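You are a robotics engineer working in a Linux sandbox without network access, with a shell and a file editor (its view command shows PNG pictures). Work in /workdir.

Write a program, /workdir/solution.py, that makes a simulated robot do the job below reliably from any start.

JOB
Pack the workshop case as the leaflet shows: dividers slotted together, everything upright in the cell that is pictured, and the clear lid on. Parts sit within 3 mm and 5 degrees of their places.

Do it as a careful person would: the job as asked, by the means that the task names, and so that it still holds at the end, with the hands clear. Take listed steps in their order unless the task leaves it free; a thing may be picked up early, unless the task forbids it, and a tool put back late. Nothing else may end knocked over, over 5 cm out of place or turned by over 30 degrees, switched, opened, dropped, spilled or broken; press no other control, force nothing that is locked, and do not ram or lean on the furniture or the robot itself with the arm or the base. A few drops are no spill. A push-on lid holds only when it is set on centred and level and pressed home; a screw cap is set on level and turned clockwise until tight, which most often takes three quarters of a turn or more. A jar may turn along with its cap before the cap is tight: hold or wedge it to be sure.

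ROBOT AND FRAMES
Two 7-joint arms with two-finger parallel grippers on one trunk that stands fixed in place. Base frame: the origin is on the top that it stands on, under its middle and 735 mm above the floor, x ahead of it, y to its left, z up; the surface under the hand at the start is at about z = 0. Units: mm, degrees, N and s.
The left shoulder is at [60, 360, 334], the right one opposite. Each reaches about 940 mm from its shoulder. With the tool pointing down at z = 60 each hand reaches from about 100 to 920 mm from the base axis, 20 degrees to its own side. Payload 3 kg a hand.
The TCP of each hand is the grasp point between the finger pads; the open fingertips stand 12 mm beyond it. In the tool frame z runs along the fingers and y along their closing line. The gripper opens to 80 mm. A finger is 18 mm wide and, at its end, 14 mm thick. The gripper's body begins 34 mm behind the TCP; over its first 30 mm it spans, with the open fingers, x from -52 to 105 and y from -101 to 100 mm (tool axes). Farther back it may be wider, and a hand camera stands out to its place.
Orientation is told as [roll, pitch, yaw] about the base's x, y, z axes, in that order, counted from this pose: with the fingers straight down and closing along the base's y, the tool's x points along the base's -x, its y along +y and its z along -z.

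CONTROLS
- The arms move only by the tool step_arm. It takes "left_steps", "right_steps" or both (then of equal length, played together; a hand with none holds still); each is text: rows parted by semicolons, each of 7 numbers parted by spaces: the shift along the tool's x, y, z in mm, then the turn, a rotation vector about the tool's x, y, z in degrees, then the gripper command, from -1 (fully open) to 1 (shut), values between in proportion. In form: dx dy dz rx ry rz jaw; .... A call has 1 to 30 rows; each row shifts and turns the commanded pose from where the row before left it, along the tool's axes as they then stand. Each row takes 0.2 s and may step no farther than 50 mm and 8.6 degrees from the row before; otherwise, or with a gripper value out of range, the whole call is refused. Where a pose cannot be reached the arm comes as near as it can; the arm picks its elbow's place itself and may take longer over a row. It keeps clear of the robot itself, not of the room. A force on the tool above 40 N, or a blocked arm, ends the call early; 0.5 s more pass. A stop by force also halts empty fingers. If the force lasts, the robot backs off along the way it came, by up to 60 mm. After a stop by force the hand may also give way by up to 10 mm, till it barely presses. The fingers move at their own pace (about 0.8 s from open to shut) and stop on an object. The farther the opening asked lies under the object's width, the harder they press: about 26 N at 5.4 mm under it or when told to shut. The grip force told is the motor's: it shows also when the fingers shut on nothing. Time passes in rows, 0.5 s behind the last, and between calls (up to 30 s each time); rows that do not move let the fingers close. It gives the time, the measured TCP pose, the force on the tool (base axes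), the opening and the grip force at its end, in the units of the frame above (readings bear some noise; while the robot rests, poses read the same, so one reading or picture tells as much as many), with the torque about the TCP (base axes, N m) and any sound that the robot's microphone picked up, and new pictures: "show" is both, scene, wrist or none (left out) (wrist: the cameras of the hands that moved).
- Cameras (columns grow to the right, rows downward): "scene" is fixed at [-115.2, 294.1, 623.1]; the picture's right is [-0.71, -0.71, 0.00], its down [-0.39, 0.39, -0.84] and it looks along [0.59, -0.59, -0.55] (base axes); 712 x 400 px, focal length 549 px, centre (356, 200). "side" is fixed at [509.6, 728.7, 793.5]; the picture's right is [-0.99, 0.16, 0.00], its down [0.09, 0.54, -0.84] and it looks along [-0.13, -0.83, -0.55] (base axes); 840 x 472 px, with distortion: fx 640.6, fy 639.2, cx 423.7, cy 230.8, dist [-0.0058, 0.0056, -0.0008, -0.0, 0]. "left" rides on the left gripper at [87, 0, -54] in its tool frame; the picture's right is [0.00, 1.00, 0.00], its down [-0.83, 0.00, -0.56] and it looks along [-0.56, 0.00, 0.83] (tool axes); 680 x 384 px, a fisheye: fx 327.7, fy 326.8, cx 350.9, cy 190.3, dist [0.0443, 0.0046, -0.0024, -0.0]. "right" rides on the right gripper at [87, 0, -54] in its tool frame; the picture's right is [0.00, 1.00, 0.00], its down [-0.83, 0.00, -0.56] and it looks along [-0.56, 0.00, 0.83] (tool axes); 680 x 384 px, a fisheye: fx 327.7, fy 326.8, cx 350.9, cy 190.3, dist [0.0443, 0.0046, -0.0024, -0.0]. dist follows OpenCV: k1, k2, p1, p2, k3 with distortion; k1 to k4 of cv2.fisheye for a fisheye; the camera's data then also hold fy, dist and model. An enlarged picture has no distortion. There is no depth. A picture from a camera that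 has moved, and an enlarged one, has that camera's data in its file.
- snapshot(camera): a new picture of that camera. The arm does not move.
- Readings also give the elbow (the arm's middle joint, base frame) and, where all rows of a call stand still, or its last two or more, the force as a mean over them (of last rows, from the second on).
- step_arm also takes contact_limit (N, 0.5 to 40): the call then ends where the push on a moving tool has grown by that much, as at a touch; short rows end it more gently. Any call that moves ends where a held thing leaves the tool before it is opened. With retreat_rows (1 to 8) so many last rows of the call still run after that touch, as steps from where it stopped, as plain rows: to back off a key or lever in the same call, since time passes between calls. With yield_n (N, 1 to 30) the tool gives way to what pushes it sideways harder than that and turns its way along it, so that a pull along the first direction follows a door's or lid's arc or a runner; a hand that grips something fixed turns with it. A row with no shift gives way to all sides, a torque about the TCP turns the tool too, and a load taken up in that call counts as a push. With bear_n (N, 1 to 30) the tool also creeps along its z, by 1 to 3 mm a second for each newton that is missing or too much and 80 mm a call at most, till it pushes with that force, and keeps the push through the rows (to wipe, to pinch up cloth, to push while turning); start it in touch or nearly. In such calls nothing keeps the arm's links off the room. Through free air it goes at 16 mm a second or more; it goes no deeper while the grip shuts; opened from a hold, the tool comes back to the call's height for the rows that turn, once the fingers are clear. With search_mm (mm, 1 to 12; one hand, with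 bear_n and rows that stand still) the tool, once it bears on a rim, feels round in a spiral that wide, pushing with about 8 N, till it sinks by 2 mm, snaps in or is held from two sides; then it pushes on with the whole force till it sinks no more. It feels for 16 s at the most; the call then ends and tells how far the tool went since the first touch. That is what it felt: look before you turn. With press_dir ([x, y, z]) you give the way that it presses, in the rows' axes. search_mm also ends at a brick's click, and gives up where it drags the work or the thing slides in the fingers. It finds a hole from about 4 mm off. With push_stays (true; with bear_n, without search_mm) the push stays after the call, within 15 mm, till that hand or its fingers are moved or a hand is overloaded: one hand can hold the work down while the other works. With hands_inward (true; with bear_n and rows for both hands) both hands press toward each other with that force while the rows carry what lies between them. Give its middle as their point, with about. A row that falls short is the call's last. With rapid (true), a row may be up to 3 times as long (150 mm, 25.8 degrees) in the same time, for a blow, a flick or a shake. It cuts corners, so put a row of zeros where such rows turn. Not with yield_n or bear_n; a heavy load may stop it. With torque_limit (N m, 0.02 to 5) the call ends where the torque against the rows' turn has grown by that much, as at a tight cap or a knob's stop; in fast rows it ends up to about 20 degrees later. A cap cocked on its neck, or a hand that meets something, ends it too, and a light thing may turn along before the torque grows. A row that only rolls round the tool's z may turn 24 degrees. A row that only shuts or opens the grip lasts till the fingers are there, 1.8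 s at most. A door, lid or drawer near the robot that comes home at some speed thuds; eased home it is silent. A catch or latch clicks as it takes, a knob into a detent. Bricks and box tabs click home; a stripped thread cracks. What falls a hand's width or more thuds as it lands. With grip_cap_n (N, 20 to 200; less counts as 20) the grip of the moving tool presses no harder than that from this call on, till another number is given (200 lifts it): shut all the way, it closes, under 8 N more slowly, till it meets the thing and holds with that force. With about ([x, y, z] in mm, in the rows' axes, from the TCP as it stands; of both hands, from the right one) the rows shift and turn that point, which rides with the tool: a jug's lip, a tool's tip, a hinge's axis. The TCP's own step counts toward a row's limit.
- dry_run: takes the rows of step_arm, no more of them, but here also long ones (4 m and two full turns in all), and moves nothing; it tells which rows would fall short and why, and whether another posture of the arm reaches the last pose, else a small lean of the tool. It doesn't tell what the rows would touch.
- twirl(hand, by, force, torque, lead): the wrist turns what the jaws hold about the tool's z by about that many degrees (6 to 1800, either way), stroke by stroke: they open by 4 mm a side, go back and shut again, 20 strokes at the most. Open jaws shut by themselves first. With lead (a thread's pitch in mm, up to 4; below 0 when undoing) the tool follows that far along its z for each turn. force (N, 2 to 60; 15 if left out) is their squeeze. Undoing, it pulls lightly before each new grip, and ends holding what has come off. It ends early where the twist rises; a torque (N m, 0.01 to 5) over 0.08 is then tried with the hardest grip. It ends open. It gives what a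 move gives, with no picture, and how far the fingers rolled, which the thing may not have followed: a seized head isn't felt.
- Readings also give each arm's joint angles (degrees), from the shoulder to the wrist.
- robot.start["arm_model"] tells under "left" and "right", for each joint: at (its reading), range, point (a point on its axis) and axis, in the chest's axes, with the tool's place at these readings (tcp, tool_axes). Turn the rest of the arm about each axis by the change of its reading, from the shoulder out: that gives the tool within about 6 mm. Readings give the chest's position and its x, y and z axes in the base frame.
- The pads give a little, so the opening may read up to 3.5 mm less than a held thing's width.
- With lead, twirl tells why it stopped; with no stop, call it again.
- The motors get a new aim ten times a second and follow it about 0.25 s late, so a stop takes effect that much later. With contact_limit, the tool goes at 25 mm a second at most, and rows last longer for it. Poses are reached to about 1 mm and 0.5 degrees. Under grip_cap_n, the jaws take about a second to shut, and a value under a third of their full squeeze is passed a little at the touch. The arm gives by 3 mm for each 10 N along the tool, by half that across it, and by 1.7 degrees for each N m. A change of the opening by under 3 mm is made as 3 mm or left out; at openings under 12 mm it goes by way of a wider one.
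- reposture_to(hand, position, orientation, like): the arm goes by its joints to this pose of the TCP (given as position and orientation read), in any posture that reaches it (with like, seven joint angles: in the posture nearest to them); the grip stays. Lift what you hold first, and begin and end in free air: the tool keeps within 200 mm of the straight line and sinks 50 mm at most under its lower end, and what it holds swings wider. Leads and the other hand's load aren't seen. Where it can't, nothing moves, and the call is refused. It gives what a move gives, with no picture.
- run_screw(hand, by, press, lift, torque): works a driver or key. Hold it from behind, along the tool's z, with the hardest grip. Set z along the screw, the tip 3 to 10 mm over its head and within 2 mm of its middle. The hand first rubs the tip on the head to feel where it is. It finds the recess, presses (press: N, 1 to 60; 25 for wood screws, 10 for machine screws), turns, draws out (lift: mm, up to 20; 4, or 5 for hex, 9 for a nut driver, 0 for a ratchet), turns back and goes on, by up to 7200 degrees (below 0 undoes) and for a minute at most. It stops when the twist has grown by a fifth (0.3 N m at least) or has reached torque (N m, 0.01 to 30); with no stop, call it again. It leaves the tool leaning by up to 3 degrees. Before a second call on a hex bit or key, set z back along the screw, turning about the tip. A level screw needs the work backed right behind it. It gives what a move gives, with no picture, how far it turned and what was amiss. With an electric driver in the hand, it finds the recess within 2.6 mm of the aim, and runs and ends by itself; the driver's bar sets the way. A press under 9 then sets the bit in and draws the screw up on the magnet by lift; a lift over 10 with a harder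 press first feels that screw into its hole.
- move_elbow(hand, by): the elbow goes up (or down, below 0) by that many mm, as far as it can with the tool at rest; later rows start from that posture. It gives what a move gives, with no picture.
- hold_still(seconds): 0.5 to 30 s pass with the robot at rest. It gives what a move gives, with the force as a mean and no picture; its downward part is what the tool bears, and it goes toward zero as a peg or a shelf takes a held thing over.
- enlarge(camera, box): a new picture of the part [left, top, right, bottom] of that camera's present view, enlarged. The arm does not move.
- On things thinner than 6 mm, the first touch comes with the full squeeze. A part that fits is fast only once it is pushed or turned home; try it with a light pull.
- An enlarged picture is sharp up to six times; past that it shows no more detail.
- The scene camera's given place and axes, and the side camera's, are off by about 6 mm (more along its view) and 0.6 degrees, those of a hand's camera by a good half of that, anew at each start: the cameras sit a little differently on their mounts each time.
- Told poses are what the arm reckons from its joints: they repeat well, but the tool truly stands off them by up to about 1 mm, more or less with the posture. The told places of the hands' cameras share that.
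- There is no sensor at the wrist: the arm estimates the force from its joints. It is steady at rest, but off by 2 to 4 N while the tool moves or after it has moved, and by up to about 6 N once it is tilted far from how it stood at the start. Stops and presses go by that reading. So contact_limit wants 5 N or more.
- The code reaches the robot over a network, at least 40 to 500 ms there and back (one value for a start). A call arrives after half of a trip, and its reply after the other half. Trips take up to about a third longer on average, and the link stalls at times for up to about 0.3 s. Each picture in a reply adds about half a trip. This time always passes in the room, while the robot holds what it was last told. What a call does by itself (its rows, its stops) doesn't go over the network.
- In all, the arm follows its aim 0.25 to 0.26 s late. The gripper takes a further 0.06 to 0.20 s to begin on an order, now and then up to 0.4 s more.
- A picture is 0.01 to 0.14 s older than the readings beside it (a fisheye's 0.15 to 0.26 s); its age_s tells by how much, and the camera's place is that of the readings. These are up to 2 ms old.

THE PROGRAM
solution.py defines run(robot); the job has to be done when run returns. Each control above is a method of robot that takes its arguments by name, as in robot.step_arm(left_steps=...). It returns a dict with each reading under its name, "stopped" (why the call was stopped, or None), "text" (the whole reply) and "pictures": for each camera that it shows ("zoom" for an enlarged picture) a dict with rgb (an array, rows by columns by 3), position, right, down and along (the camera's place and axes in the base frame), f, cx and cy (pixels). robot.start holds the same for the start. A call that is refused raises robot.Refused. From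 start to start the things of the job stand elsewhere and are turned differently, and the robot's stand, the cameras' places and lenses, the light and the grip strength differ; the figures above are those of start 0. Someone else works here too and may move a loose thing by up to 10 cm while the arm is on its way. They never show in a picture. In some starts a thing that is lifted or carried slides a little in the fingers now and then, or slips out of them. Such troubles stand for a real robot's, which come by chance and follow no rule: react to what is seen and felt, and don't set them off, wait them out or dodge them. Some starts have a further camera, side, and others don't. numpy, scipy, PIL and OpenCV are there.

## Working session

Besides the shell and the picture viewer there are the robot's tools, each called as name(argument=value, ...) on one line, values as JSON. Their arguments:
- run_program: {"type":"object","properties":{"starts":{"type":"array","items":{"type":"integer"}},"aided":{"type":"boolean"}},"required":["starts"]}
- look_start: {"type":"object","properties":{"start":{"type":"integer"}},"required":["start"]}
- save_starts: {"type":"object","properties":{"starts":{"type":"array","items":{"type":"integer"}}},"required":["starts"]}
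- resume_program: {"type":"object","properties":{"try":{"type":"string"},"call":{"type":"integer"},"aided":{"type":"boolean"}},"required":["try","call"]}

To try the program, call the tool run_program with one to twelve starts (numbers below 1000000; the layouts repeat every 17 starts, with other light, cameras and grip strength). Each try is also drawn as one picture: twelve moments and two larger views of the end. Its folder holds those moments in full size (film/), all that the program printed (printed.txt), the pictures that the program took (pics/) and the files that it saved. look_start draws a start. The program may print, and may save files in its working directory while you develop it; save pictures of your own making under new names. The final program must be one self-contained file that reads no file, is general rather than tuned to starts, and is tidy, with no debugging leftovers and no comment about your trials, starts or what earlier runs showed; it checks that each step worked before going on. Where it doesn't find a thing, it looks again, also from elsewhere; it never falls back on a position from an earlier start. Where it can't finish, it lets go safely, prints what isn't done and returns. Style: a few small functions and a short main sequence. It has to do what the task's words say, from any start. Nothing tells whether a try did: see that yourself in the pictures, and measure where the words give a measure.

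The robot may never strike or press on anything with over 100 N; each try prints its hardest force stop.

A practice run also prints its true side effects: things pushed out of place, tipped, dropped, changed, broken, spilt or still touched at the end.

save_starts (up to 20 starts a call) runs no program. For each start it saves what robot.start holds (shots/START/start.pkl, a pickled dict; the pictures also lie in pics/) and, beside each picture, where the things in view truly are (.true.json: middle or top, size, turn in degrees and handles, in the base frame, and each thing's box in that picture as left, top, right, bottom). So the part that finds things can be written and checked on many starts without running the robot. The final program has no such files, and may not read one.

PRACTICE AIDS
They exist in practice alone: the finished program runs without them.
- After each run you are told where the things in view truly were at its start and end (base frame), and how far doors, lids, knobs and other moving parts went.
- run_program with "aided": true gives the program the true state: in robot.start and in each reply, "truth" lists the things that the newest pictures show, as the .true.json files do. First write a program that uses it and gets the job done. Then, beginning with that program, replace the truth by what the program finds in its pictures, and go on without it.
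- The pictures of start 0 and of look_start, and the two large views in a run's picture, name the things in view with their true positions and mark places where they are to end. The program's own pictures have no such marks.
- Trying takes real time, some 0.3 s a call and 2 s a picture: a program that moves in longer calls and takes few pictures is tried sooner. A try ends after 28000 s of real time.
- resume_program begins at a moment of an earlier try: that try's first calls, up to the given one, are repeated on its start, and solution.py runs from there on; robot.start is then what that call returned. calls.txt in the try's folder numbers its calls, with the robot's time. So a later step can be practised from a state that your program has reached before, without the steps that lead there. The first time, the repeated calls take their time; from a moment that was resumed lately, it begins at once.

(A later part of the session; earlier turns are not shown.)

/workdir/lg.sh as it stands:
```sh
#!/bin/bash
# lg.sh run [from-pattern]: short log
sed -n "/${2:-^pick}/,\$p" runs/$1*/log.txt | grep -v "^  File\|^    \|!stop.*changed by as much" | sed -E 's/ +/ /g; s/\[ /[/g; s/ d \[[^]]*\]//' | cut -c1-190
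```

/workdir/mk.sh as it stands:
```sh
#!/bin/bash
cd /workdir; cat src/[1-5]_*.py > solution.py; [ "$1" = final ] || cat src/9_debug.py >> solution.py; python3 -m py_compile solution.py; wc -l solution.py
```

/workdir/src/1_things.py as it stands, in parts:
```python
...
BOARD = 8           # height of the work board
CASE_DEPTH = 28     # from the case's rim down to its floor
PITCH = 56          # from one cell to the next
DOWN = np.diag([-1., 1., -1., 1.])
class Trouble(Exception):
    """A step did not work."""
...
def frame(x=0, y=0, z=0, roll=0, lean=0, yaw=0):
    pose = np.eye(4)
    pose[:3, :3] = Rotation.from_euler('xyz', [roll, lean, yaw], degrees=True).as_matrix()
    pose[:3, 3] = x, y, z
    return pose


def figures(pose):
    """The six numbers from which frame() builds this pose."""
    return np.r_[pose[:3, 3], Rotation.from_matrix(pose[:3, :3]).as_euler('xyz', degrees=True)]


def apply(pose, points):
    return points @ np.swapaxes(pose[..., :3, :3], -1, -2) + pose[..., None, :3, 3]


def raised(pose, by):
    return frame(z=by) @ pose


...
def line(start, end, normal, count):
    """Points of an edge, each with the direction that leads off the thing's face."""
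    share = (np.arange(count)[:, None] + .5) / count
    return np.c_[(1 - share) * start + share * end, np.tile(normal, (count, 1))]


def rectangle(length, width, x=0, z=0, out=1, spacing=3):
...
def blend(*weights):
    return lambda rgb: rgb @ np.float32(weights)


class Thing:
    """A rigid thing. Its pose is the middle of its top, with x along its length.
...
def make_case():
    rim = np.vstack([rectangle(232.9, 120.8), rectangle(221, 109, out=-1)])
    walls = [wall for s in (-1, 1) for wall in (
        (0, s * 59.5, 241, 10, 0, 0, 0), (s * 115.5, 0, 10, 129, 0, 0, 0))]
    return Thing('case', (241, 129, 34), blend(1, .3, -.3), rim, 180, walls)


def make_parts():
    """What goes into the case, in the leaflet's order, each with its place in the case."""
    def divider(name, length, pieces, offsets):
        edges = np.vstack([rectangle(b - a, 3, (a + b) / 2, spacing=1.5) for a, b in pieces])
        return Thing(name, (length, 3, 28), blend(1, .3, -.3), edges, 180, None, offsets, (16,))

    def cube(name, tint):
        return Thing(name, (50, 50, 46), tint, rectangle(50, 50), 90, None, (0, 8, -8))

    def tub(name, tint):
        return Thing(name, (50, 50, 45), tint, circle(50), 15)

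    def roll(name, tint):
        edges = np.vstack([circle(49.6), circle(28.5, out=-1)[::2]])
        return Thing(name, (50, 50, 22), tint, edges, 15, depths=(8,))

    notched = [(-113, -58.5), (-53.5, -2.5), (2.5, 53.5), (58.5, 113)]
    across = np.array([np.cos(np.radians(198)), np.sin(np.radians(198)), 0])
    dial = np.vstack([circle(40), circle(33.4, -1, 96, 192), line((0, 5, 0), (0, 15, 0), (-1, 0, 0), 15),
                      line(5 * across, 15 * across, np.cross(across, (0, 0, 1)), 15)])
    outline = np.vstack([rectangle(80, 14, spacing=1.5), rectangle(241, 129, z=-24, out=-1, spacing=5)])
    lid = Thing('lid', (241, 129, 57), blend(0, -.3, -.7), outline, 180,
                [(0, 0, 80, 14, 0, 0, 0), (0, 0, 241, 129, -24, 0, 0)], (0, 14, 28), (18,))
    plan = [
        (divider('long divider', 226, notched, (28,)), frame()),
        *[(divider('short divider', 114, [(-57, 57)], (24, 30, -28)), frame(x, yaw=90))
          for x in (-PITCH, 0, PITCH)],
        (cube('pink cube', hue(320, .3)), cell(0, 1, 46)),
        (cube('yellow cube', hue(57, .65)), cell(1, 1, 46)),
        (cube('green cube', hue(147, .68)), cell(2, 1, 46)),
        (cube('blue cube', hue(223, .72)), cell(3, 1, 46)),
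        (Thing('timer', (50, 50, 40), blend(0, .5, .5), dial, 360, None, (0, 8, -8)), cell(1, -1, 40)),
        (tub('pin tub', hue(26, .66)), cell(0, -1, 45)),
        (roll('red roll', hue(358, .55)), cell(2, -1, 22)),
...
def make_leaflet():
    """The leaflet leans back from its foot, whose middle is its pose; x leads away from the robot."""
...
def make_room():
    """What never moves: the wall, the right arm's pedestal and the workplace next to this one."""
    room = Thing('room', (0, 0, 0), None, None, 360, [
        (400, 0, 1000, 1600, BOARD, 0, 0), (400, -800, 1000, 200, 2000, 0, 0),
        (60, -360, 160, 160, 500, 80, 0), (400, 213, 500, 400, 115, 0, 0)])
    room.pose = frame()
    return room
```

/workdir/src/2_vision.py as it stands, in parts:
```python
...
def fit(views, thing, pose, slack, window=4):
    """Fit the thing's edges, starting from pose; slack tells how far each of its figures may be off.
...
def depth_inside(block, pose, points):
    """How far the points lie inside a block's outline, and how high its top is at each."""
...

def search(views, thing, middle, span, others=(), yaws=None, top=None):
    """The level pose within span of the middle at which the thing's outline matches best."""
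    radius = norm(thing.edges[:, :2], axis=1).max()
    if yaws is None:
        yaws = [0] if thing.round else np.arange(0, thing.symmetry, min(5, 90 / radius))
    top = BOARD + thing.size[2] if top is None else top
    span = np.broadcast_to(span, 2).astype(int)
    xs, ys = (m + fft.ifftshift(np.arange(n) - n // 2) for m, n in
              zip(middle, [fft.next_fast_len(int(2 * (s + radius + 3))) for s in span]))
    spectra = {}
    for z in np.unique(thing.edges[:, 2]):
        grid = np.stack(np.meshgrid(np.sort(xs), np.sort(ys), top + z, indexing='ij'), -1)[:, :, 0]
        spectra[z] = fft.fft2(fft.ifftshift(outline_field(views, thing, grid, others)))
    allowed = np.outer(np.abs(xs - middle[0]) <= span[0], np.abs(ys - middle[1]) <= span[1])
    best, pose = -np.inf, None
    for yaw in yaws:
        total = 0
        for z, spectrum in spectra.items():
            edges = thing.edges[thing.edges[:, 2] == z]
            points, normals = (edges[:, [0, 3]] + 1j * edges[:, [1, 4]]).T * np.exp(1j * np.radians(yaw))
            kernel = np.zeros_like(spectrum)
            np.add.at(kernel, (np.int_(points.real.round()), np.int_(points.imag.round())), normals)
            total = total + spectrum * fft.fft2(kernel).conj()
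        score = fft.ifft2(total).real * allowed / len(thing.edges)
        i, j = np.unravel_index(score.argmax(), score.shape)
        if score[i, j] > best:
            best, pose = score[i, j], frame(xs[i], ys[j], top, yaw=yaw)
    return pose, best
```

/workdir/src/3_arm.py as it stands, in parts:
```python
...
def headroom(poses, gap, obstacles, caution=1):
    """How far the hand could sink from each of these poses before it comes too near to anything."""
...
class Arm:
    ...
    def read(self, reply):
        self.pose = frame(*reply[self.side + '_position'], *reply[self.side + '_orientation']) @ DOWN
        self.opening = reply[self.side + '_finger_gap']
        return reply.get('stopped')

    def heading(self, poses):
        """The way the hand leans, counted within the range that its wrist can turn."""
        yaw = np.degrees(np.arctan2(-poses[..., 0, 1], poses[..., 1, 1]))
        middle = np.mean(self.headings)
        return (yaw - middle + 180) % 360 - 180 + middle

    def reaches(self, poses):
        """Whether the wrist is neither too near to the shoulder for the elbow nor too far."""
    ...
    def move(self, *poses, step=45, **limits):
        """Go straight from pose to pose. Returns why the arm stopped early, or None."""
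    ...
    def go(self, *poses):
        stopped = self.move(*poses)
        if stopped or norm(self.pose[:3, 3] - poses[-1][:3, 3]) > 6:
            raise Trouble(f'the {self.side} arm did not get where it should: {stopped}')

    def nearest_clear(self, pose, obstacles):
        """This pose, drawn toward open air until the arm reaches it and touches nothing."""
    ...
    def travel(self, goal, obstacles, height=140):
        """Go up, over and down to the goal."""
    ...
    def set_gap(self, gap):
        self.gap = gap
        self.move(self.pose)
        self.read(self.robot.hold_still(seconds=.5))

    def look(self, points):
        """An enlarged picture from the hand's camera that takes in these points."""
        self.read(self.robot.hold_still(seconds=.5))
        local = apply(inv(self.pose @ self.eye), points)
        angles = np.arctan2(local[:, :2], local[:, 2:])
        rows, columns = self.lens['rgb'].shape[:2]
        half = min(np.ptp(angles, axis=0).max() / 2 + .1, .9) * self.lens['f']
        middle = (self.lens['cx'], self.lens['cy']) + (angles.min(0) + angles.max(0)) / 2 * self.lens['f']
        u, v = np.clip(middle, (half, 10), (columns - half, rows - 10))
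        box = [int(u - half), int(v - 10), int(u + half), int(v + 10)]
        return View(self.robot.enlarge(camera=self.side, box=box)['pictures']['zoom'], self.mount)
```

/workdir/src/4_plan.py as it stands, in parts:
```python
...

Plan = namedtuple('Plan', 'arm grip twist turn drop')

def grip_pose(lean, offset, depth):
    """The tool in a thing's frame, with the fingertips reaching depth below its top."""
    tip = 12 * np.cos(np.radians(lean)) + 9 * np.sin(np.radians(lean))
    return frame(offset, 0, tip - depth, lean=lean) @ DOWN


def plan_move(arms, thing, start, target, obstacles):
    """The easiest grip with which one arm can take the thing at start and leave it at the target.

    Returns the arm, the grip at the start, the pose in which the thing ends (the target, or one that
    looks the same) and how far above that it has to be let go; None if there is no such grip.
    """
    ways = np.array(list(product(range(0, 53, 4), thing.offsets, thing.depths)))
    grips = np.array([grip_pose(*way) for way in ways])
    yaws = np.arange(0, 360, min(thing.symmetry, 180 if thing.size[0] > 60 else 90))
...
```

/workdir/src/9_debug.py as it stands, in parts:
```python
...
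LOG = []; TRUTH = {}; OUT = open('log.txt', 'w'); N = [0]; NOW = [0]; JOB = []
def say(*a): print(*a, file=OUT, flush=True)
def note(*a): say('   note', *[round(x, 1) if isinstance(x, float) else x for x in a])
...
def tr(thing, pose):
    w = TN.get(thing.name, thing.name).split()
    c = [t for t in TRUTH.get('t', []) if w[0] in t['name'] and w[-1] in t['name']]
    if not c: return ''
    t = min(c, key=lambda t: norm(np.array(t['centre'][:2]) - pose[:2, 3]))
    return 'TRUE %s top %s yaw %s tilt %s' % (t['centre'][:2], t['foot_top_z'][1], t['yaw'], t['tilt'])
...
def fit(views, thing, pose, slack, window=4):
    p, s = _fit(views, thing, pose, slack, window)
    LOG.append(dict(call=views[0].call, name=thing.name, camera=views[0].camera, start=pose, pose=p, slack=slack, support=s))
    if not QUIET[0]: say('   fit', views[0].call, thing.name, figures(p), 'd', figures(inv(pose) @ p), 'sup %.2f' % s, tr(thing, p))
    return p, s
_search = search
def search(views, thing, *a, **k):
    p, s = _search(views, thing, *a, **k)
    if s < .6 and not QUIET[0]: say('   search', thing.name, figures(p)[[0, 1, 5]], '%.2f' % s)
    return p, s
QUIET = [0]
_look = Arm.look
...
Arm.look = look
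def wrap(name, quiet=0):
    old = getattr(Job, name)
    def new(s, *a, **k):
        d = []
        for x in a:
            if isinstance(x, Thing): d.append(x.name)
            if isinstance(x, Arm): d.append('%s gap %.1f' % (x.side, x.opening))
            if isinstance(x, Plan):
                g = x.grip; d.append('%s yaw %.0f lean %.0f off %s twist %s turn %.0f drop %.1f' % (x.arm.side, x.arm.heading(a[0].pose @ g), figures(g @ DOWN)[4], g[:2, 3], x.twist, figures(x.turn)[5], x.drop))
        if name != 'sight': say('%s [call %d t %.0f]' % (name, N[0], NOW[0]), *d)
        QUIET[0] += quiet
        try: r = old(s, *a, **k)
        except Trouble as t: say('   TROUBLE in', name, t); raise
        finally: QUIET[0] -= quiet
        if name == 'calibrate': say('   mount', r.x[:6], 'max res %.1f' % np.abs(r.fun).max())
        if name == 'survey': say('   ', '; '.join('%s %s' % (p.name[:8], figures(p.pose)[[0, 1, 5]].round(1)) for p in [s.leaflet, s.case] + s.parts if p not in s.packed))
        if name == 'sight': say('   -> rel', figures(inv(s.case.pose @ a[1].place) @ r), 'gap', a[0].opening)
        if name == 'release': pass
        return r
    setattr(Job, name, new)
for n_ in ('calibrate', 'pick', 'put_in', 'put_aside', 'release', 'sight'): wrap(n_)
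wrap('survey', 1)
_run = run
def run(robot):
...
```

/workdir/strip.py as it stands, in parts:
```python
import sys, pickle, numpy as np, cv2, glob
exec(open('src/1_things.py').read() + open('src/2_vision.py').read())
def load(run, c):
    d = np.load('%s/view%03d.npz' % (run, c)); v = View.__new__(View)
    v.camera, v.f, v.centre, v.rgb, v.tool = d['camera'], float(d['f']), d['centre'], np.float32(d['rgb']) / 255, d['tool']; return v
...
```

View /workdir/v/a.png

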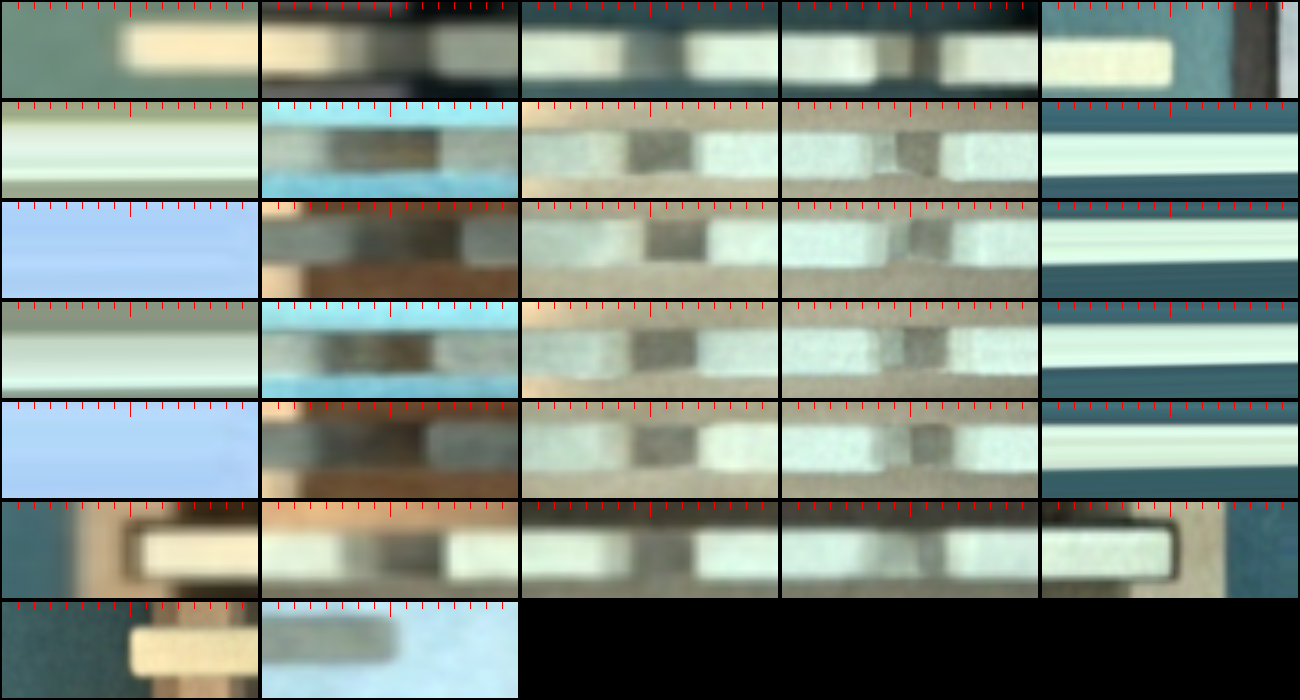

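```bash
cd /workdir && python3 - <<'EOF'
s=open('src/1_things.py').read()
a=s.index("    def divider(name"); b=s.index("    def cube(name")
s=s[:a]+'''    def divider(name, length, notches, offsets):
        sides = rectangle(length, 3)
        edges = [sides[[all(abs(x - notch) > 4 for notch in notches) for x in sides[:, 0]]]]
        for s in (-1, 1):
            edges.append(line((s * length / 2, -.8, 0), (s * length / 2, .8, 0), (s, 0, 0), 9))
            edges += [line((x - s * 2.1, -.8, -1.2), (x - s * 2.1, .8, -1.2), (s, 0, 0), 3) for x in notches]
        return Thing(name, (length, 3, 28), blend(1, .3, -.3), np.vstack(edges), 180, None, offsets, (16,))

'''+s[b:]
s=s.replace("    notched = [(-113, -58.5), (-53.5, -2.5), (2.5, 53.5), (58.5, 113)]\n","")
s=s.replace("divider('long divider', 226, notched, (28,))","divider('long divider', 226, (-PITCH, 0, PITCH), (28,))").replace("114, [(-57, 57)],","114, (),")
open('src/1_things.py','w').write(s)

s=open('src/4_plan.py').read()
a=s.index("def plan_move")
s=s[:a]+'''def out_of_reach(arm, poses):
    """No cost for poses that the arm reaches and can rise from, an endless one for the others."""
    return np.where(arm.reaches(poses) & arm.reaches(raised(poses, 55)), 0, np.inf)


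def drop_heights(thing, poses, obstacles):
    """How far above these poses the fingers have to let go so as to touch nothing."""
    drop = np.maximum(-headroom(poses, thing.width + 7, obstacles), 0)
    return np.where(drop < (1 if thing.size[0] > 60 else CASE_DEPTH + 4), drop, np.inf)


def plan_grip(arms, thing, start, target, obstacles):
    """The arm and the grip with which the thing is best taken at start to be left at the target, or None."""
    ways = np.array(list(product(range(0, 53, 4), thing.offsets, thing.depths)))
    yaws = np.arange(0, 360, 180 if thing.size[0] > 60 else min(thing.symmetry, 90))
    grips = np.array([frame(yaw=yaw) for yaw in yaws])[:, None] @ [grip_pose(*way) for way in ways]
    twists = (0, -7, 7) if thing.size[0] < 60 and not thing.round else (0,)
    picks = start @ np.array([frame(yaw=twist) for twist in twists])[:, None, None] @ grips
    places, gap = target @ grips, thing.width + 12

    pick_cost = np.where(headroom(picks, gap, obstacles) > 1.5, np.abs(twists)[:, None, None], np.inf)
    pick_cost += 6 * (headroom(picks, gap, obstacles, caution=2.5) < 0)
    place_cost = .3 * drop_heights(thing, places, obstacles)
    place_cost += .25 * np.abs(ways[:, 0] - 16) + .15 * np.abs(ways[:, 1]) + 4 * (ways[:, 1] < 0)
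    same = np.where((yaws[:, None] - yaws) % thing.symmetry == 0, 0, np.inf)

    best, plan = np.inf, None
    for rank, arm in enumerate(arms):
        cost = ((pick_cost + out_of_reach(arm, picks))[:, :, None] + same[:, :, None] + 25 * rank
                + place_cost + out_of_reach(arm, places)
                + .03 * np.abs(arm.heading(picks)[:, :, None] - arm.heading(places)))
        if cost.min() < best:
            best, (twist, i, _, way) = cost.min(), np.unravel_index(cost.argmin(), cost.shape)
            plan = Plan(arm, grips[i, way], twists[twist])
    return plan


def plan_release(arm, target, obstacles):
    """The turn, of those that leave the held thing the same, in which it is best left at the target,
    and how far above the target it has to be let go; None if it cannot be left there."""
    turns = np.array([frame(yaw=yaw) for yaw in range(0, 360, arm.load.symmetry)])
    poses = target @ turns @ inv(arm.grip)
    drop = drop_heights(arm.load, poses, obstacles)
    cost = .3 * drop + out_of_reach(arm, poses) + .03 * np.abs(arm.heading(poses) - arm.heading(arm.pose))
    return (turns[cost.argmin()], drop[cost.argmin()]) if cost.min() < np.inf else None
'''
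s=s.replace("'arm grip twist turn drop'","'arm grip twist'")
open('src/4_plan.py','w').write(s)
EOF
cat > src/5_job.py <<'EOF'


# ---------------------------------------------------------------- the job

STANDING = np.array([4, 4, .7, .15, .15, 4])    # how far the figures of a standing thing may be off


def apart(thing, a, b):
    """How far the thing's corners lie from each other in the two poses: sideways and in height."""
    points = thing.corners() * (not thing.round)
    gaps = apply(a, points) - apply(b, points)
    return norm(gaps[:, :2], axis=1).max(), np.abs(gaps[:, 2]).max()


def match(views, thing, others=(), span=None, slack=STANDING, lifts=(0,)):
    """Find the thing within span of where it was last seen, or anywhere on the board; None if it is not."""
    middle, yaws = (350, -370), None
    if span:
        *middle, _, _, _, yaw = figures(thing.pose)
        step = min(3, 180 / norm(thing.size[:2]))
        yaws = [yaw] if thing.round else yaw + step * np.arange(-span // 4, span // 4 + 1)
    pose, score = max((search(views, thing, middle, span or (210, 320), others, yaws, lift) for lift in lifts),
                      key=lambda found: found[1])
    view = min(views, key=lambda v: norm(v.camera[:2, 3] - pose[:2, 3]))
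    pose, support = fit([view], thing, pose, slack, 3)
    return pose if score > .35 and support > .4 else None


def slot_in(arm, seat):
    """Set a divider on the rim beside its grooves, sweep it across them end by end, and press it home."""
    def goal(along, across, lift):
        return seat @ frame(along, across, lift) @ inv(arm.grip)

    def height():
        return (inv(seat) @ arm.pose @ arm.grip)[2, 3]

    arm.go(goal(0, -2.5, CASE_DEPTH + 4))
    touched = arm.move(goal(0, -2.5, CASE_DEPTH - 5), step=1, contact_limit=6)
    rim = height()
    corners = [(1, -2.5), (1, 2.5), (-1, 2.5), (-1, -2.5)] * 2
    note('rim', figures(inv(seat) @ arm.pose @ arm.grip), bool(touched))
    if touched:
        arm.move(*[goal(*corner, rim - 1 - (k + 1) // 2) for k, corner in enumerate(corners)],
                 goal(0, 0, rim - 6), step=1)
        for _ in range(2):
            arm.move(goal(0, 0, rim - CASE_DEPTH - 4), step=2.5, contact_limit=8)
            stop = height()
            note('sunk', rim - stop)
            if rim - stop > CASE_DEPTH - 2.5:
                return True
            arm.move(*[goal(x, y / 2, stop - 1 - k / 2) for k, (x, y) in enumerate(corners)], step=1)
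    arm.go(raised(arm.pose, CASE_DEPTH + 20 - height()))
    for along in (-5, 5):    # the divider may have swung in the fingers: level it on the rim
        arm.move(*[goal(along, -5, CASE_DEPTH + lift) for lift in (20, 0, 0, 20)], step=8)
    return False


def lower_in(arm, seat, drop):
    """Lower a part to its seat, or as near to it as the fingers get."""
    above = arm.pose
    arm.move(raised(seat, drop or -3) @ inv(arm.grip), step=3, contact_limit=6)
    note('left', figures(inv(seat) @ arm.pose @ arm.grip), drop)
    if (arm.pose @ arm.grip)[2, 3] - seat[2, 3] < drop + 3:
        return True
    arm.go(raised(above, 15))
    return False


class Job:
    def __init__(self, robot):
        self.right = Arm(robot, 'right', (60, -360, 334), (-135, 135), (450, -560, 300), (420, -380, 230),
                         ((0, 16), (-55, 36), (55, 36)))
        self.left = Arm(robot, 'left', (60, 360, 334), (-275, 55), (400, 250, 360), (400, -150, 230),
                        ((-90, 4), (-180, 8), (-260, 28)))
        self.case, self.parts, self.leaflet, self.room = make_case(), make_parts(), make_leaflet(), make_room()
        self.packed = []

    def obstacles(self, *but):
        loads = self.left.load, self.right.load
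        return [thing for thing in (self.room, self.leaflet, self.case, *self.parts)
                if thing.pose is not None and thing not in but + loads]

    def use(self, arm):
        """Get the other arm out of the way."""
        other = self.left if arm is self.right else self.right
        if norm(other.pose[:3, 3] - other.rest) > 10:
            yaw = -90 if other is self.left else 0
            other.travel(frame(*other.rest, yaw=yaw) @ DOWN, self.obstacles())

    def locate(self, thing, pose):
        """Note where a thing is. The case has its front toward the robot, and takes its contents along."""
        if pose is None:
            raise Trouble(f'the {thing.name} is not where it was looked for')
        if thing is self.case:
            pose = pose if pose[0, 1] > 0 else pose @ frame(yaw=180)
            for part in self.packed:
                part.pose = pose @ inv(thing.pose) @ part.pose
        thing.pose = pose

    def overview(self, ys=(-540, -370, -200)):
        self.use(self.right)
        views = []
        for y in ys:
            self.right.travel(frame(425, y, 310, lean=28) @ DOWN, self.obstacles())
            views.append(self.right.look(np.array([(110, y - 230, 40), (590, y + 230, 40)])))
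        return views

    def survey(self):
        """Look the whole board over and note where everything is."""
        if not self.right.calibrated:
            self.locate(self.case, match(self.overview([-370]), self.case, lifts=(-6, 0, 6), slack=ROUGHLY))
            self.calibrate(self.right)
        views = self.overview()
        if self.leaflet.pose is None:
            self.leaflet.pose = search(views, self.leaflet, (550, -370), 80, (), np.arange(-15, 15, .5))[0]
        found, lost = [], []
        for thing in (self.case, *self.parts):
            if thing not in (*self.packed, self.left.load, self.right.load):
                pose = None if thing.pose is None else match(views, thing, found, 8)
                if pose is None:
                    lost.append(thing)
                else:
                    self.locate(thing, pose)
                    found.append(thing)
        for thing in lost:
            self.locate(thing, match(views, thing, found))
            found.append(thing)

    def calibrate(self, arm):
        """Work out how the hand's camera sits from how it sees the case from three sides."""
        self.use(arm)
        seen = []
        for yaw, lean in arm.outlooks:
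            pose = frame(*self.case.pose[:3, 3], 0, lean, yaw) @ DOWN
            pose = pose @ frame(*-apply(arm.eye, np.array([[0, 0, 230]]))[0])
            arm.travel(arm.nearest_clear(pose, self.obstacles()), self.obstacles())
            view = arm.look(apply(self.case.pose, self.case.corners(15)))
            pose = match([view], self.case, (), 20, ROUGHLY, range(-12, 13, 3))
            if pose is None:
                raise Trouble('the case is not where it was')
            seen.append((view.camera, inv(view.camera) @ pose))

        def misfit(x):
            case = frame(x[6], x[7], BOARD + self.case.size[2], yaw=x[8])
            errors = [figures(inv(case) @ camera @ frame(*x[:6]) @ pose) for camera, pose in seen]
            return np.r_[(errors / np.repeat((.4, .1), 3)).ravel(), x[:6] / np.repeat((4, .5), 3)]

        result = least_squares(misfit, np.r_[np.zeros(6), figures(pose)[[0, 1, 5]]])
        note('mount', result.x[:6], np.abs(result.fun).max())
        if np.abs(result.fun).max() > 5:
            raise Trouble('the views of the case do not agree')
        arm.mount, arm.calibrated = frame(*result.x[:6]), True

    def pick(self, part, plan):
        arm, grip = plan.arm, frame(yaw=plan.twist) @ plan.grip
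        if not arm.calibrated:
            self.calibrate(arm)
        self.use(arm)
        arm.gap = part.width + 12
        arm.travel(raised(part.pose @ grip, 50), self.obstacles())
        expected = part.pose
        self.locate(part, match([arm.look(apply(part.pose, part.corners(12)))], part, (), 12))
        if apart(part, part.pose, expected)[0] > 5:
            raise Trouble(f'the {part.name} has been moved')
        arm.go(raised(part.pose @ grip, part.depths[0] + 8))
        if arm.move(part.pose @ grip, step=5, contact_limit=6):
            raise Trouble(f'something is in the way of the {part.name}')
        arm.set_gap(0)
        arm.load, arm.grip = part, inv(arm.pose) @ part.pose @ frame(yaw=plan.twist)
        arm.grip[1, 3] = 0
        arm.go(raised(arm.pose, 50))
        if not arm.holds():
            raise Trouble(f'the fingers did not close on the {part.name}')

    def sight(self, arm):
        """Measure where the case is, and how the held part sits in the fingers."""
        part, expected = arm.load, self.case.pose
        outline = apply(arm.grip, part.corners(5))
        outline[:, 0] = np.maximum(outline[:, 0], -40)
        views = [arm.look(apply(arm.pose, outline)), arm.look(apply(self.case.pose, self.case.corners()))]
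        slack = np.array([2, 2, 2, 1, 1, 2] if part.size[0] < 60 else [1.5, 1, 1, .05, .3, 1])
        pose, support = fit(views, part, arm.pose @ arm.grip, slack, 3)
        if support < .3 or not arm.holds():
            raise Trouble(f'the {part.name} is not seen in the hand')
        arm.grip = inv(arm.pose) @ pose
        self.locate(self.case, match(views[1:], self.case, (), 8))
        if apart(self.case, self.case.pose, expected)[0] > 6:
            raise Trouble('the case has been moved')

    def put_in(self, arm, turn, drop):
        part = arm.load
        place = part.place @ turn
        entry = max(part.size[2] - place[2, 3], drop)

        def goal(lift):
            return raised(self.case.pose @ place, lift) @ inv(arm.grip)

        self.use(arm)
        arm.travel(goal(entry + 30), self.obstacles())
        for _ in range(3):
            self.sight(arm)
            arm.go(goal(entry + 8))
            self.sight(arm)
            arm.go(goal(entry + 4))
            seat = self.case.pose @ place
            if slot_in(arm, seat) if part.width < 5 else lower_in(arm, seat, drop):
                break
        else:
            raise Trouble(f'the {part.name} does not go in')
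        arm.release()
        view = arm.look(apply(self.case.pose, self.case.corners()))
        self.locate(self.case, match([view], self.case, (), 8))
        part.pose = self.case.pose @ place
        self.packed.append(part)
        fit([view], part, part.pose, np.array([2, 2, 3, 2, 2, 3]), 3)

    def free_spots(self, part):
        """Where on the board the part could stand with room around it, the nearest spots first."""
        spots = [frame(x, y, BOARD + part.size[2], yaw=figures(self.case.pose)[5])
                 for x, y in product(range(250, 500, 20), range(-600, -240, 20))]
        ground = np.array(list(product(range(-36, 37, 6), range(-36, 37, 6), [0])))
        for spot in sorted(spots, key=lambda s: norm(s[:2, 3] - part.pose[:2, 3])):
            covers = (depth_inside(block, thing.pose, apply(spot, ground))
                      for thing in self.obstacles(part) for block in thing.blocks)
            if not any(np.any((inside > -1) & (top > BOARD + 1)) for inside, top in covers):
                yield spot

    def arms_for(self, part):
        return (self.left, self.right) if part.size[0] > 200 else (self.right, self.left)

    def fetch(self, part):
        """Take the part with a grip that brings it to its place, or else to a spot from which one does."""
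        arms, obstacles, target = self.arms_for(part), self.obstacles(part), self.case.pose @ part.place
        plan = plan_grip(arms, part, part.pose, target, obstacles)
        for spot in self.free_spots(part) if plan is None else ():
            plan = plan_grip(arms, part, spot, target, obstacles) and plan_grip(arms, part, part.pose, spot, obstacles)
            if plan:
                break
        if plan is None:
            raise Trouble(f'no grip brings the {part.name} to its place')
        self.pick(part, plan)
        return plan.arm

    def put_aside(self, arm):
        """Set the held part down where it can be taken anew."""
        part, obstacles = arm.load, self.obstacles()
        for spot in self.free_spots(part):
            turn, drop = plan_release(arm, spot, obstacles) or (None, np.inf)
            if drop < 1 and plan_grip(self.arms_for(part), part, spot, self.case.pose @ part.place, obstacles):
                part.pose = spot @ turn
                self.use(arm)
                arm.travel(raised(part.pose, 12) @ inv(arm.grip), obstacles)
                arm.move(raised(part.pose, -3) @ inv(arm.grip), step=3, contact_limit=6)
                arm.release()
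                return
        raise Trouble(f'there is no room to set the {part.name} down')

    def pack(self, part):
        """One try at bringing the part to its place, or at least nearer to it."""
        arm = next((arm for arm in (self.left, self.right) if arm.load is part), None) or self.fetch(part)
        way = plan_release(arm, self.case.pose @ part.place, self.obstacles())
        if way:
            self.put_in(arm, *way)
        else:
            self.put_aside(arm)

    def withdraw(self):
        """Raise both hands clear; an empty one opens first."""
        for arm in (self.left, self.right):
            if arm.load and not arm.holds():
                arm.load = None
                arm.set_gap(arm.opening + 8)
            arm.move(raised(arm.pose, max(140 - arm.pose[2, 3], 0)))


ROUGHLY = np.array([5, 5, 5, 1, 1, 3])


def run(robot):
    job, unsure = Job(robot), True
    for part in job.parts:
        for _ in range(6):
            try:
                if unsure:
                    job.withdraw()
                    job.survey()
                    unsure = False
                job.pack(part)
            except Trouble as trouble:
                print(trouble)
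                unsure = True
            if part in job.packed:
                break
        else:
            break
    job.withdraw()
    job.use(job.left), job.use(job.right)
EOF
python3 - <<'EOF'
s=open('/workdir/src/3_arm.py').read()
s=s.replace('''    def look(self, points):''','''    def holds(self):
        return max(self.load.width - 4.5, 1) < self.opening < self.load.width + 2

    def release(self):
        self.set_gap(max(self.load.width + 7, 14))
        self.load = None
        self.go(raised(self.pose, 50))

    def look(self, points):''')
open('/workdir/src/3_arm.py','w').write(s)
s=open('/workdir/src/2_vision.py').read()
s=s.replace("yaws=None, top=None):","yaws=None, lift=0):").replace("    top = BOARD + thing.size[2] if top is None else top\n","    top = BOARD + thing.size[2] + lift\n")
open('/workdir/src/2_vision.py','w').write(s)
s=open('/workdir/src/9_debug.py').read()
a=s.index("def wrap("); b=s.index("_run = run")
s=s[:a]+'''def wrap(name, quiet=0):
    old = getattr(Job, name)
    def new(s, *a, **k):
        d = []
        for x in a:
            if isinstance(x, Thing): d.append(x.name)
            if isinstance(x, Arm): d.append('%s %s gap %.1f' % (x.side, x.load and x.load.name, x.opening))
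            if isinstance(x, Plan):
                g = x.grip; d.append('%s yaw %.0f lean %.0f off %s twist %s' % (x.arm.side, x.arm.heading(a[0].pose @ g), figures(g @ DOWN)[4], g[:2, 3], x.twist))
        if name == 'put_in': d.append('yaw %.0f drop %.1f' % (a[0].heading(s.case.pose @ a[0].load.place @ a[1] @ inv(a[0].grip)), a[2]))
        if name not in ('sight', 'pack'): say('%s [call %d t %.0f]' % (name, N[0], NOW[0]), *d)
        QUIET[0] += quiet
        try: r = old(s, *a, **k)
        except Trouble as t:
            if name in ('pack', 'survey'): say('   TROUBLE call', N[0], t)
            raise
        finally: QUIET[0] -= quiet
        if name == 'survey': say('    ', '; '.join('%s %s' % (p.name[:8], figures(p.pose)[[0, 1, 5]].round(1)) for p in [s.leaflet, s.case] + s.parts if p not in s.packed))
        return r
    setattr(Job, name, new)
for n_ in ('calibrate', 'pick', 'put_in', 'put_aside', 'sight', 'pack'): wrap(n_)
wrap('survey', 1)
'''+s[b:]
s=s.replace("    if s < .6 and not QUIET[0]: say('   search', thing.name, figures(p)[[0, 1, 5]], '%.2f' % s)\n","    SCORE[0] = max(SCORE[0], s)\n").replace("QUIET = [0]","QUIET = [0]; SCORE = [0]")
s=s.replace("'sup %.2f' % s, tr(thing, p))\n","'sup %.2f' % s, 'score %.2f' % SCORE[0], tr(thing, p))\n    LOG[-1].update(score=SCORE[0], true=tr(thing, p), quiet=QUIET[0]); SCORE[0] = 0\n")
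s=s.replace("LOG.append(dict(call=views[0].call,","LOG.append(dict(call=views[0].call, calls=[v.call for v in views],")
open('/workdir/src/9_debug.py','w').write(s)
EOF
./mk.sh
```

```text
878 solution.py
```

run_program(starts=[6,7], aided=true)

```text
start 6: the program ran to its end; ended at 181 s after 98 calls; force stops 0; side effects: none; picture: runs/017_start6/film.png
truly, at the start (base frame, mm): workshop case middle [307.0, -370.0, 25.0], turned -90.0 degrees; long divider middle [402.0, -205.0, 22.0], turned 0.0 degrees; short divider middle [457.0, -155.0, 22.0], turned 0.0 degrees; short divider middle [457.0, -105.0, 22.0], turned 0.0 degrees; short divider middle [322.0, -155.0, 22.0], turned 0.0 degrees; pink note cube middle [492.0, -550.0, 31.0], turned -90.0 degrees; yellow note cube middle [327.0, -632.0, 31.0], turned -90.0 degrees; green note cube middle [242.0, -550.0, 31.0], turned -90.0 degrees; blue note cube middle [492.0, -632.0, 31.0], turned -90.0 degrees; pin tub middle [409.0, -632.0, 31.0], turned -90.0 degrees; timer middle [327.0, -550.0, 28.0], turned -90.0 degrees; magnet tub middle [232.0, -102.0, 31.0], turned -90.0 degrees; red sticker roll middle [409.0, -550.0, 19.0], turned -90.0 degrees; green sticker roll middle [242.0, -632.0, 19.0], turned -90.0 degrees; clear lid middle [467.0, -370.0, 37.0], turned -90.0 degrees; blue ink cartridge middle [487.0, 15.0, 60.0], turned -90.0 degrees
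truly, at the end (base frame, mm): workshop case middle [307.0, -370.0, 25.0], turned -90.0 degrees; long divider middle [402.0, -205.0, 22.0], turned 0.0 degrees; short divider middle [457.0, -155.0, 22.0], turned 0.0 degrees; short divider middle [457.0, -105.0, 22.0], turned 0.0 degrees; short divider middle [322.0, -155.0, 22.0], turned 0.0 degrees; pink note cube middle [492.0, -550.0, 31.0], turned -90.0 degrees; yellow note cube middle [327.0, -632.0, 31.0], turned -90.0 degrees; green note cube middle [242.0, -550.0, 31.0], turned -90.0 degrees; blue note cube middle [492.0, -632.0, 31.0], turned -90.0 degrees; pin tub middle [409.0, -632.0, 31.0], turned -90.0 degrees; timer middle [327.0, -550.0, 28.0], turned -90.0 degrees; magnet tub middle [232.0, -102.0, 31.0], turned -90.0 degrees; red sticker roll middle [409.0, -550.0, 19.0], turned -90.0 degrees; green sticker roll middle [242.0, -632.0, 19.0], turned -90.0 degrees; clear lid middle [448.0, -346.0, 37.0], turned -90.0 degrees; red barrel middle [487.0, 265.0, 55.0], turned -90.0 degrees
something is in the way of the long divider
no grip brings the long divider to its place
no grip brings the long divider to its place
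no grip brings the long divider to its place
no grip brings the long divider to its place
no grip brings the long divider to its place

start 7: the program ran to its end; ended at 452 s after 299 calls; force stops 0; side effects: case blue is still touched; picture: runs/017_start7/film.png
truly, at the start (base frame, mm): workshop case middle [307.0, -370.0, 25.0], turned -90.0 degrees; long divider middle [402.0, -205.0, 22.0], turned 0.0 degrees; short divider middle [457.0, -155.0, 22.0], turned 0.0 degrees; short divider middle [457.0, -105.0, 22.0], turned 0.0 degrees; short divider middle [322.0, -155.0, 22.0], turned 0.0 degrees; pink note cube middle [492.0, -550.0, 31.0], turned -90.0 degrees; yellow note cube middle [327.0, -632.0, 31.0], turned -90.0 degrees; green note cube middle [242.0, -550.0, 31.0], turned -90.0 degrees; blue note cube middle [492.0, -632.0, 31.0], turned -90.0 degrees; pin tub middle [409.0, -632.0, 31.0], turned -90.0 degrees; timer middle [327.0, -550.0, 28.0], turned -90.0 degrees; magnet tub middle [232.0, -102.0, 31.0], turned -90.0 degrees; red sticker roll middle [409.0, -550.0, 19.0], turned -90.0 degrees; green sticker roll middle [242.0, -632.0, 19.0], turned -90.0 degrees; clear lid middle [467.0, -370.0, 37.0], turned -90.0 degrees; blue ink cartridge middle [487.0, 15.0, 60.0], turned -90.0 degrees
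truly, at the end (base frame, mm): workshop case middle [304.0, -370.0, 25.0], turned -90.0 degrees; long divider middle [305.0, -371.0, 28.0], turned -90.0 degrees; short divider middle [305.0, -370.0, 28.0], turned 0.0 degrees; short divider middle [305.0, -426.0, 28.0], turned 0.0 degrees; short divider middle [305.0, -314.0, 28.0], turned 0.0 degrees; pink note cube middle [332.0, -287.0, 37.0], turned -90.0 degrees; yellow note cube middle [333.0, -343.0, 37.0], turned -90.0 degrees; green note cube middle [332.0, -399.0, 37.0], turned -90.0 degrees; blue note cube middle [463.0, -561.0, 269.0], turned 0.0 degrees; pin tub middle [409.0, -632.0, 31.0], turned -90.0 degrees; timer middle [327.0, -550.0, 28.0], turned -90.0 degrees; magnet tub middle [232.0, -102.0, 31.0], turned -90.0 degrees; red sticker roll middle [409.0, -550.0, 19.0], turned -90.0 degrees; green sticker roll middle [242.0, -632.0, 19.0], turned -90.0 degrees; clear lid middle [467.0, -370.0, 37.0], turned -90.0 degrees; red barrel middle [487.0, 265.0, 55.0], turned -90.0 degrees
the case is not where it was looked for
the lid is not where it was looked for
the lid is not where it was looked for
the lid is not where it was looked for
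the lid is not where it was looked for
```

```bash
cd /workdir && ./lg.sh 017_start6 | head -8; grep -m2 -A1 "^survey" runs/017_start6/log.txt | cut -c1-400;  ./lg.sh 017_start7 | sed 's/ score [0-9.]*//' | tail -n +1 | awk 'NR<22 || NR>62'
```

```text
pick [call 24 t 45] long divider left yaw -180 lean 16 off [-28. 0.] twist 0
calibrate [call 24 t 45] left None gap 80.1
 fit 28 case [307.16 -368.77 43.68 0.14 0.32 -89.62] sup 0.97 score 0.75 TRUE [307.0, -370.0] top 42.0 yaw -90.0 tilt 0
 fit 31 case [308.22 -369.98 43.85 0.2 -0.16 -89.65] sup 1.00 score 0.80 TRUE [307.0, -370.0] top 42.0 yaw -90.0 tilt 0
 fit 34 case [307.42 -370.8 44.23 -0.25 -0.23 -89.72] sup 0.99 score 0.81 TRUE [307.0, -370.0] top 42.0 yaw -90.0 tilt 0
 note mount [1.2 -0.59 2.19 -0.23 -0.27 0.18] 0.9
 fit 37 long divider [402.18 -204.83 35.66 -0. 0.04 0.03] sup 1.00 score 0.88 TRUE [402.0, -205.0] top 36.0 yaw 0.0 tilt 0
 TROUBLE call 39 something is in the way of the long divider
survey [call 2 t 2]
calibrate [call 6 t 9] right None gap 80.1
--
survey [call 41 t 92]
     leaflet [ 544. -371.    0.]; case [ 307.2 -370.1  -90. ]; long div [ 402. -205.    0.]; short di [ 321.9 -155.     0. ]; short di [ 457.1 -154.9    0. ]; short di [ 457.1 -104.8    0.1]; pink cub [ 492.2 -549.9   90.1]; yellow c [ 327.4 -631.8    0. ]; green cu [ 242.5 -549.9    0.1]; blue cub [ 492.1 -631.8    0.1]; timer [ 327.2 -550.2  -89.9]; pin tub [ 409.2 -631.6    0. ]; red roll [ 409
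pick [call 24 t 45] long divider left yaw -180 lean 16 off [-28. 0.] twist 0
calibrate [call 24 t 45] left None gap 79.9
 fit 28 case [306.09 -368.69 49.57 -0.04 0. -90.35] sup 0.88 TRUE [307.0, -370.0] top 42.0 yaw -90.0 tilt 0
 fit 31 case [308.77 -369.76 49.69 0.1 -0.17 -90.32] sup 0.99 TRUE [307.0, -370.0] top 42.0 yaw -90.0 tilt 0
 fit 34 case [307.78 -370.12 50.55 0.09 -0.26 -90.33] sup 0.96 TRUE [307.0, -370.0] top 42.0 yaw -90.0 tilt 0
 note mount [0.91 -2.19 7.93 -0.12 0.03 -0.15] 2.0
 fit 37 long divider [401.61 -205.96 35.41 -0. 0.04 -0.23] sup 1.00 TRUE [402.0, -205.0] top 36.0 yaw 0.0 tilt 0
put_in [call 42 t 94] left long divider gap 2.9 yaw -270 drop 0.0
 fit 45 long divider [306.64 -370.03 100.23 0.19 0.23 -90.47] sup 0.85 TRUE [306.0, -369.0] top 101.0 yaw -90.0 tilt 0
 fit 47 case [307.13 -370.58 42.33 -0.02 -0.16 -90.16] sup 0.87 TRUE [307.0, -370.0] top 42.0 yaw -90.0 tilt 0
 fit 50 long divider [307.4 -370.56 78.29 -0.1 0.33 -89.91] sup 0.88 TRUE [307.0, -370.0] top 78.0 yaw -90.0 tilt 1
 fit 52 case [307.08 -370.27 42.26 0.01 -0.15 -90.14] sup 0.89 TRUE [307.0, -370.0] top 42.0 yaw -90.0 tilt 0
 note rim [-0.16 -2.58 29.02 -0.1 -0.12 0.23] True
 note sunk 29.3
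 fit 63 case [306.24 -370.5 42.33 -0.01 -0.15 -89.97] sup 0.88 TRUE [306.0, -370.0] top 42.0 yaw -90.0 tilt 0
 fit 63 long divider [306.47 -370.72 41.85 0.01 -0.18 -89.96] sup 0.98 TRUE [306.0, -370.0] top 42.0 yaw -90.0 tilt 0
pick [call 63 t 123] short divider right yaw -0 lean 16 off [24. 0.] twist 0
 fit 67 short divider [322.43 -155.25 35.56 -0. 0.02 -0.14] sup 1.00 TRUE [322.0, -155.0] top 36.0 yaw 0.0 tilt 0
put_in [call 72 t 142] right short divider gap 2.4 yaw -0 drop 0.0
 fit 75 short divider [307.1 -314.85 99.62 -0.38 -0.06 -0.33] sup 0.81 TRUE [307.0, -315.0] top 101.0 yaw 0.0 tilt 0
 fit 77 case [306.11 -370.2 41.91 -0.02 0.03 -89.95] sup 0.91 TRUE [306.0, -370.0] top 42.0 yaw -90.0 tilt 0
 fit 187 yellow cube [332.32 -342.77 116.87 -0.12 0.14 -0.05] sup 0.83 TRUE [333.0, -343.0] top 118.0 yaw -90.0 tilt 0
 fit 189 case [304.17 -370.73 42.13 0.02 -0.04 -90.03] sup 0.70 TRUE [304.0, -370.0] top 42.0 yaw -90.0 tilt 0
 fit 192 yellow cube [332.51 -343.08 95.76 -0.12 0.13 -0.05] sup 0.82 TRUE [333.0, -343.0] top 97.0 yaw -90.0 tilt 0
 fit 194 case [304.2 -370.82 41.87 0.03 -0.03 -90.01] sup 0.62 TRUE [304.0, -370.0] top 42.0 yaw -90.0 tilt 0
 note left [0.32 -0.64 -0.62 0.21 0. -0.03] 0.0
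 fit 201 case [304.14 -370.7 41.91 0.02 -0.02 -90.02] sup 0.72 TRUE [304.0, -370.0] top 42.0 yaw -90.0 tilt 0
 fit 201 yellow cube [332.61 -343.25 59.05 -0.16 0.03 -0.01] sup 1.00 TRUE [333.0, -343.0] top 60.0 yaw -90.0 tilt 0
pick [call 201 t 305] green cube right yaw -0 lean 16 off [0. 0.] twist 0
 fit 204 green cube [242.99 -550.16 52.28 0.01 -0.02 -0.25] sup 0.94 TRUE [242.0, -550.0] top 54.0 yaw -90.0 tilt 0
put_in [call 209 t 317] right green cube gap 49.6 yaw 0 drop 13.7
 fit 212 green cube [332.43 -399. 117.65 -0. 0.79 -0.08] sup 0.78 TRUE [331.0, -399.0] top 119.0 yaw -90.0 tilt 0
 fit 214 case [304.55 -370.67 41.91 0.03 -0.02 -90.04] sup 0.64 TRUE [304.0, -370.0] top 42.0 yaw -90.0 tilt 0
 fit 217 green cube [330.81 -398.34 96.27 0.02 -1.25 0.4 ] sup 0.80 TRUE [331.0, -398.0] top 97.0 yaw -90.0 tilt 1
 fit 219 case [304.41 -370.71 41.89 0. 0.03 -90.05] sup 0.61 TRUE [304.0, -370.0] top 42.0 yaw -90.0 tilt 0
 note left [0.31 -0.58 14.51 0.28 -0.04 -0.03] 13.7
 fit 226 case [304.45 -370.79 42.09 -0.01 0.03 -90.03] sup 0.68 TRUE [304.0, -370.0] top 42.0 yaw -90.0 tilt 0
 fit 226 green cube [332.63 -399.44 59.63 0.06 1.28 -0.25] sup 0.94 TRUE [332.0, -399.0] top 60.0 yaw -90.0 tilt 0
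pick [call 226 t 333] blue cube right yaw -90 lean 0 off [0. 0.] twist 0
 fit 229 blue cube [492.16 -633.23 53.48 0.02 -0.02 -0.16] sup 1.00 TRUE [492.0, -632.0] top 54.0 yaw -90.0 tilt 0
put_aside [call 234 t 346] right blue cube gap 49.6
pick [call 239 t 355] blue cube right yaw -0 lean 16 off [0. 0.] twist 0
 fit 242 blue cube [490.65 -580.07 52.42 -0.02 -0.02 90.02] sup 0.83 TRUE [490.0, -580.0] top 54.0 yaw 0.0 tilt 0
put_in [call 247 t 364] right blue cube gap 49.6 yaw -90 drop 0.0
 fit 250 blue cube [331.74 -455.13 117.67 -0.52 -0.18 -0.06] sup 0.84 TRUE [332.0, -454.0] top 119.0 yaw -90.0 tilt 0
 fit 252 case [304.36 -370.96 41.84 -0.02 0.03 -90.02] sup 0.60 TRUE [304.0, -370.0] top 42.0 yaw -90.0 tilt 0
 TROUBLE call 252 the case is not where it was looked for
survey [call 254 t 373]
 TROUBLE call 263 the lid is not where it was looked for
survey [call 265 t 393]
 TROUBLE call 274 the lid is not where it was looked for
survey [call 276 t 411]
 TROUBLE call 285 the lid is not where it was looked for
survey [call 287 t 430]
 TROUBLE call 296 the lid is not where it was looked for
END t 452.1 calls 299 real 506
```

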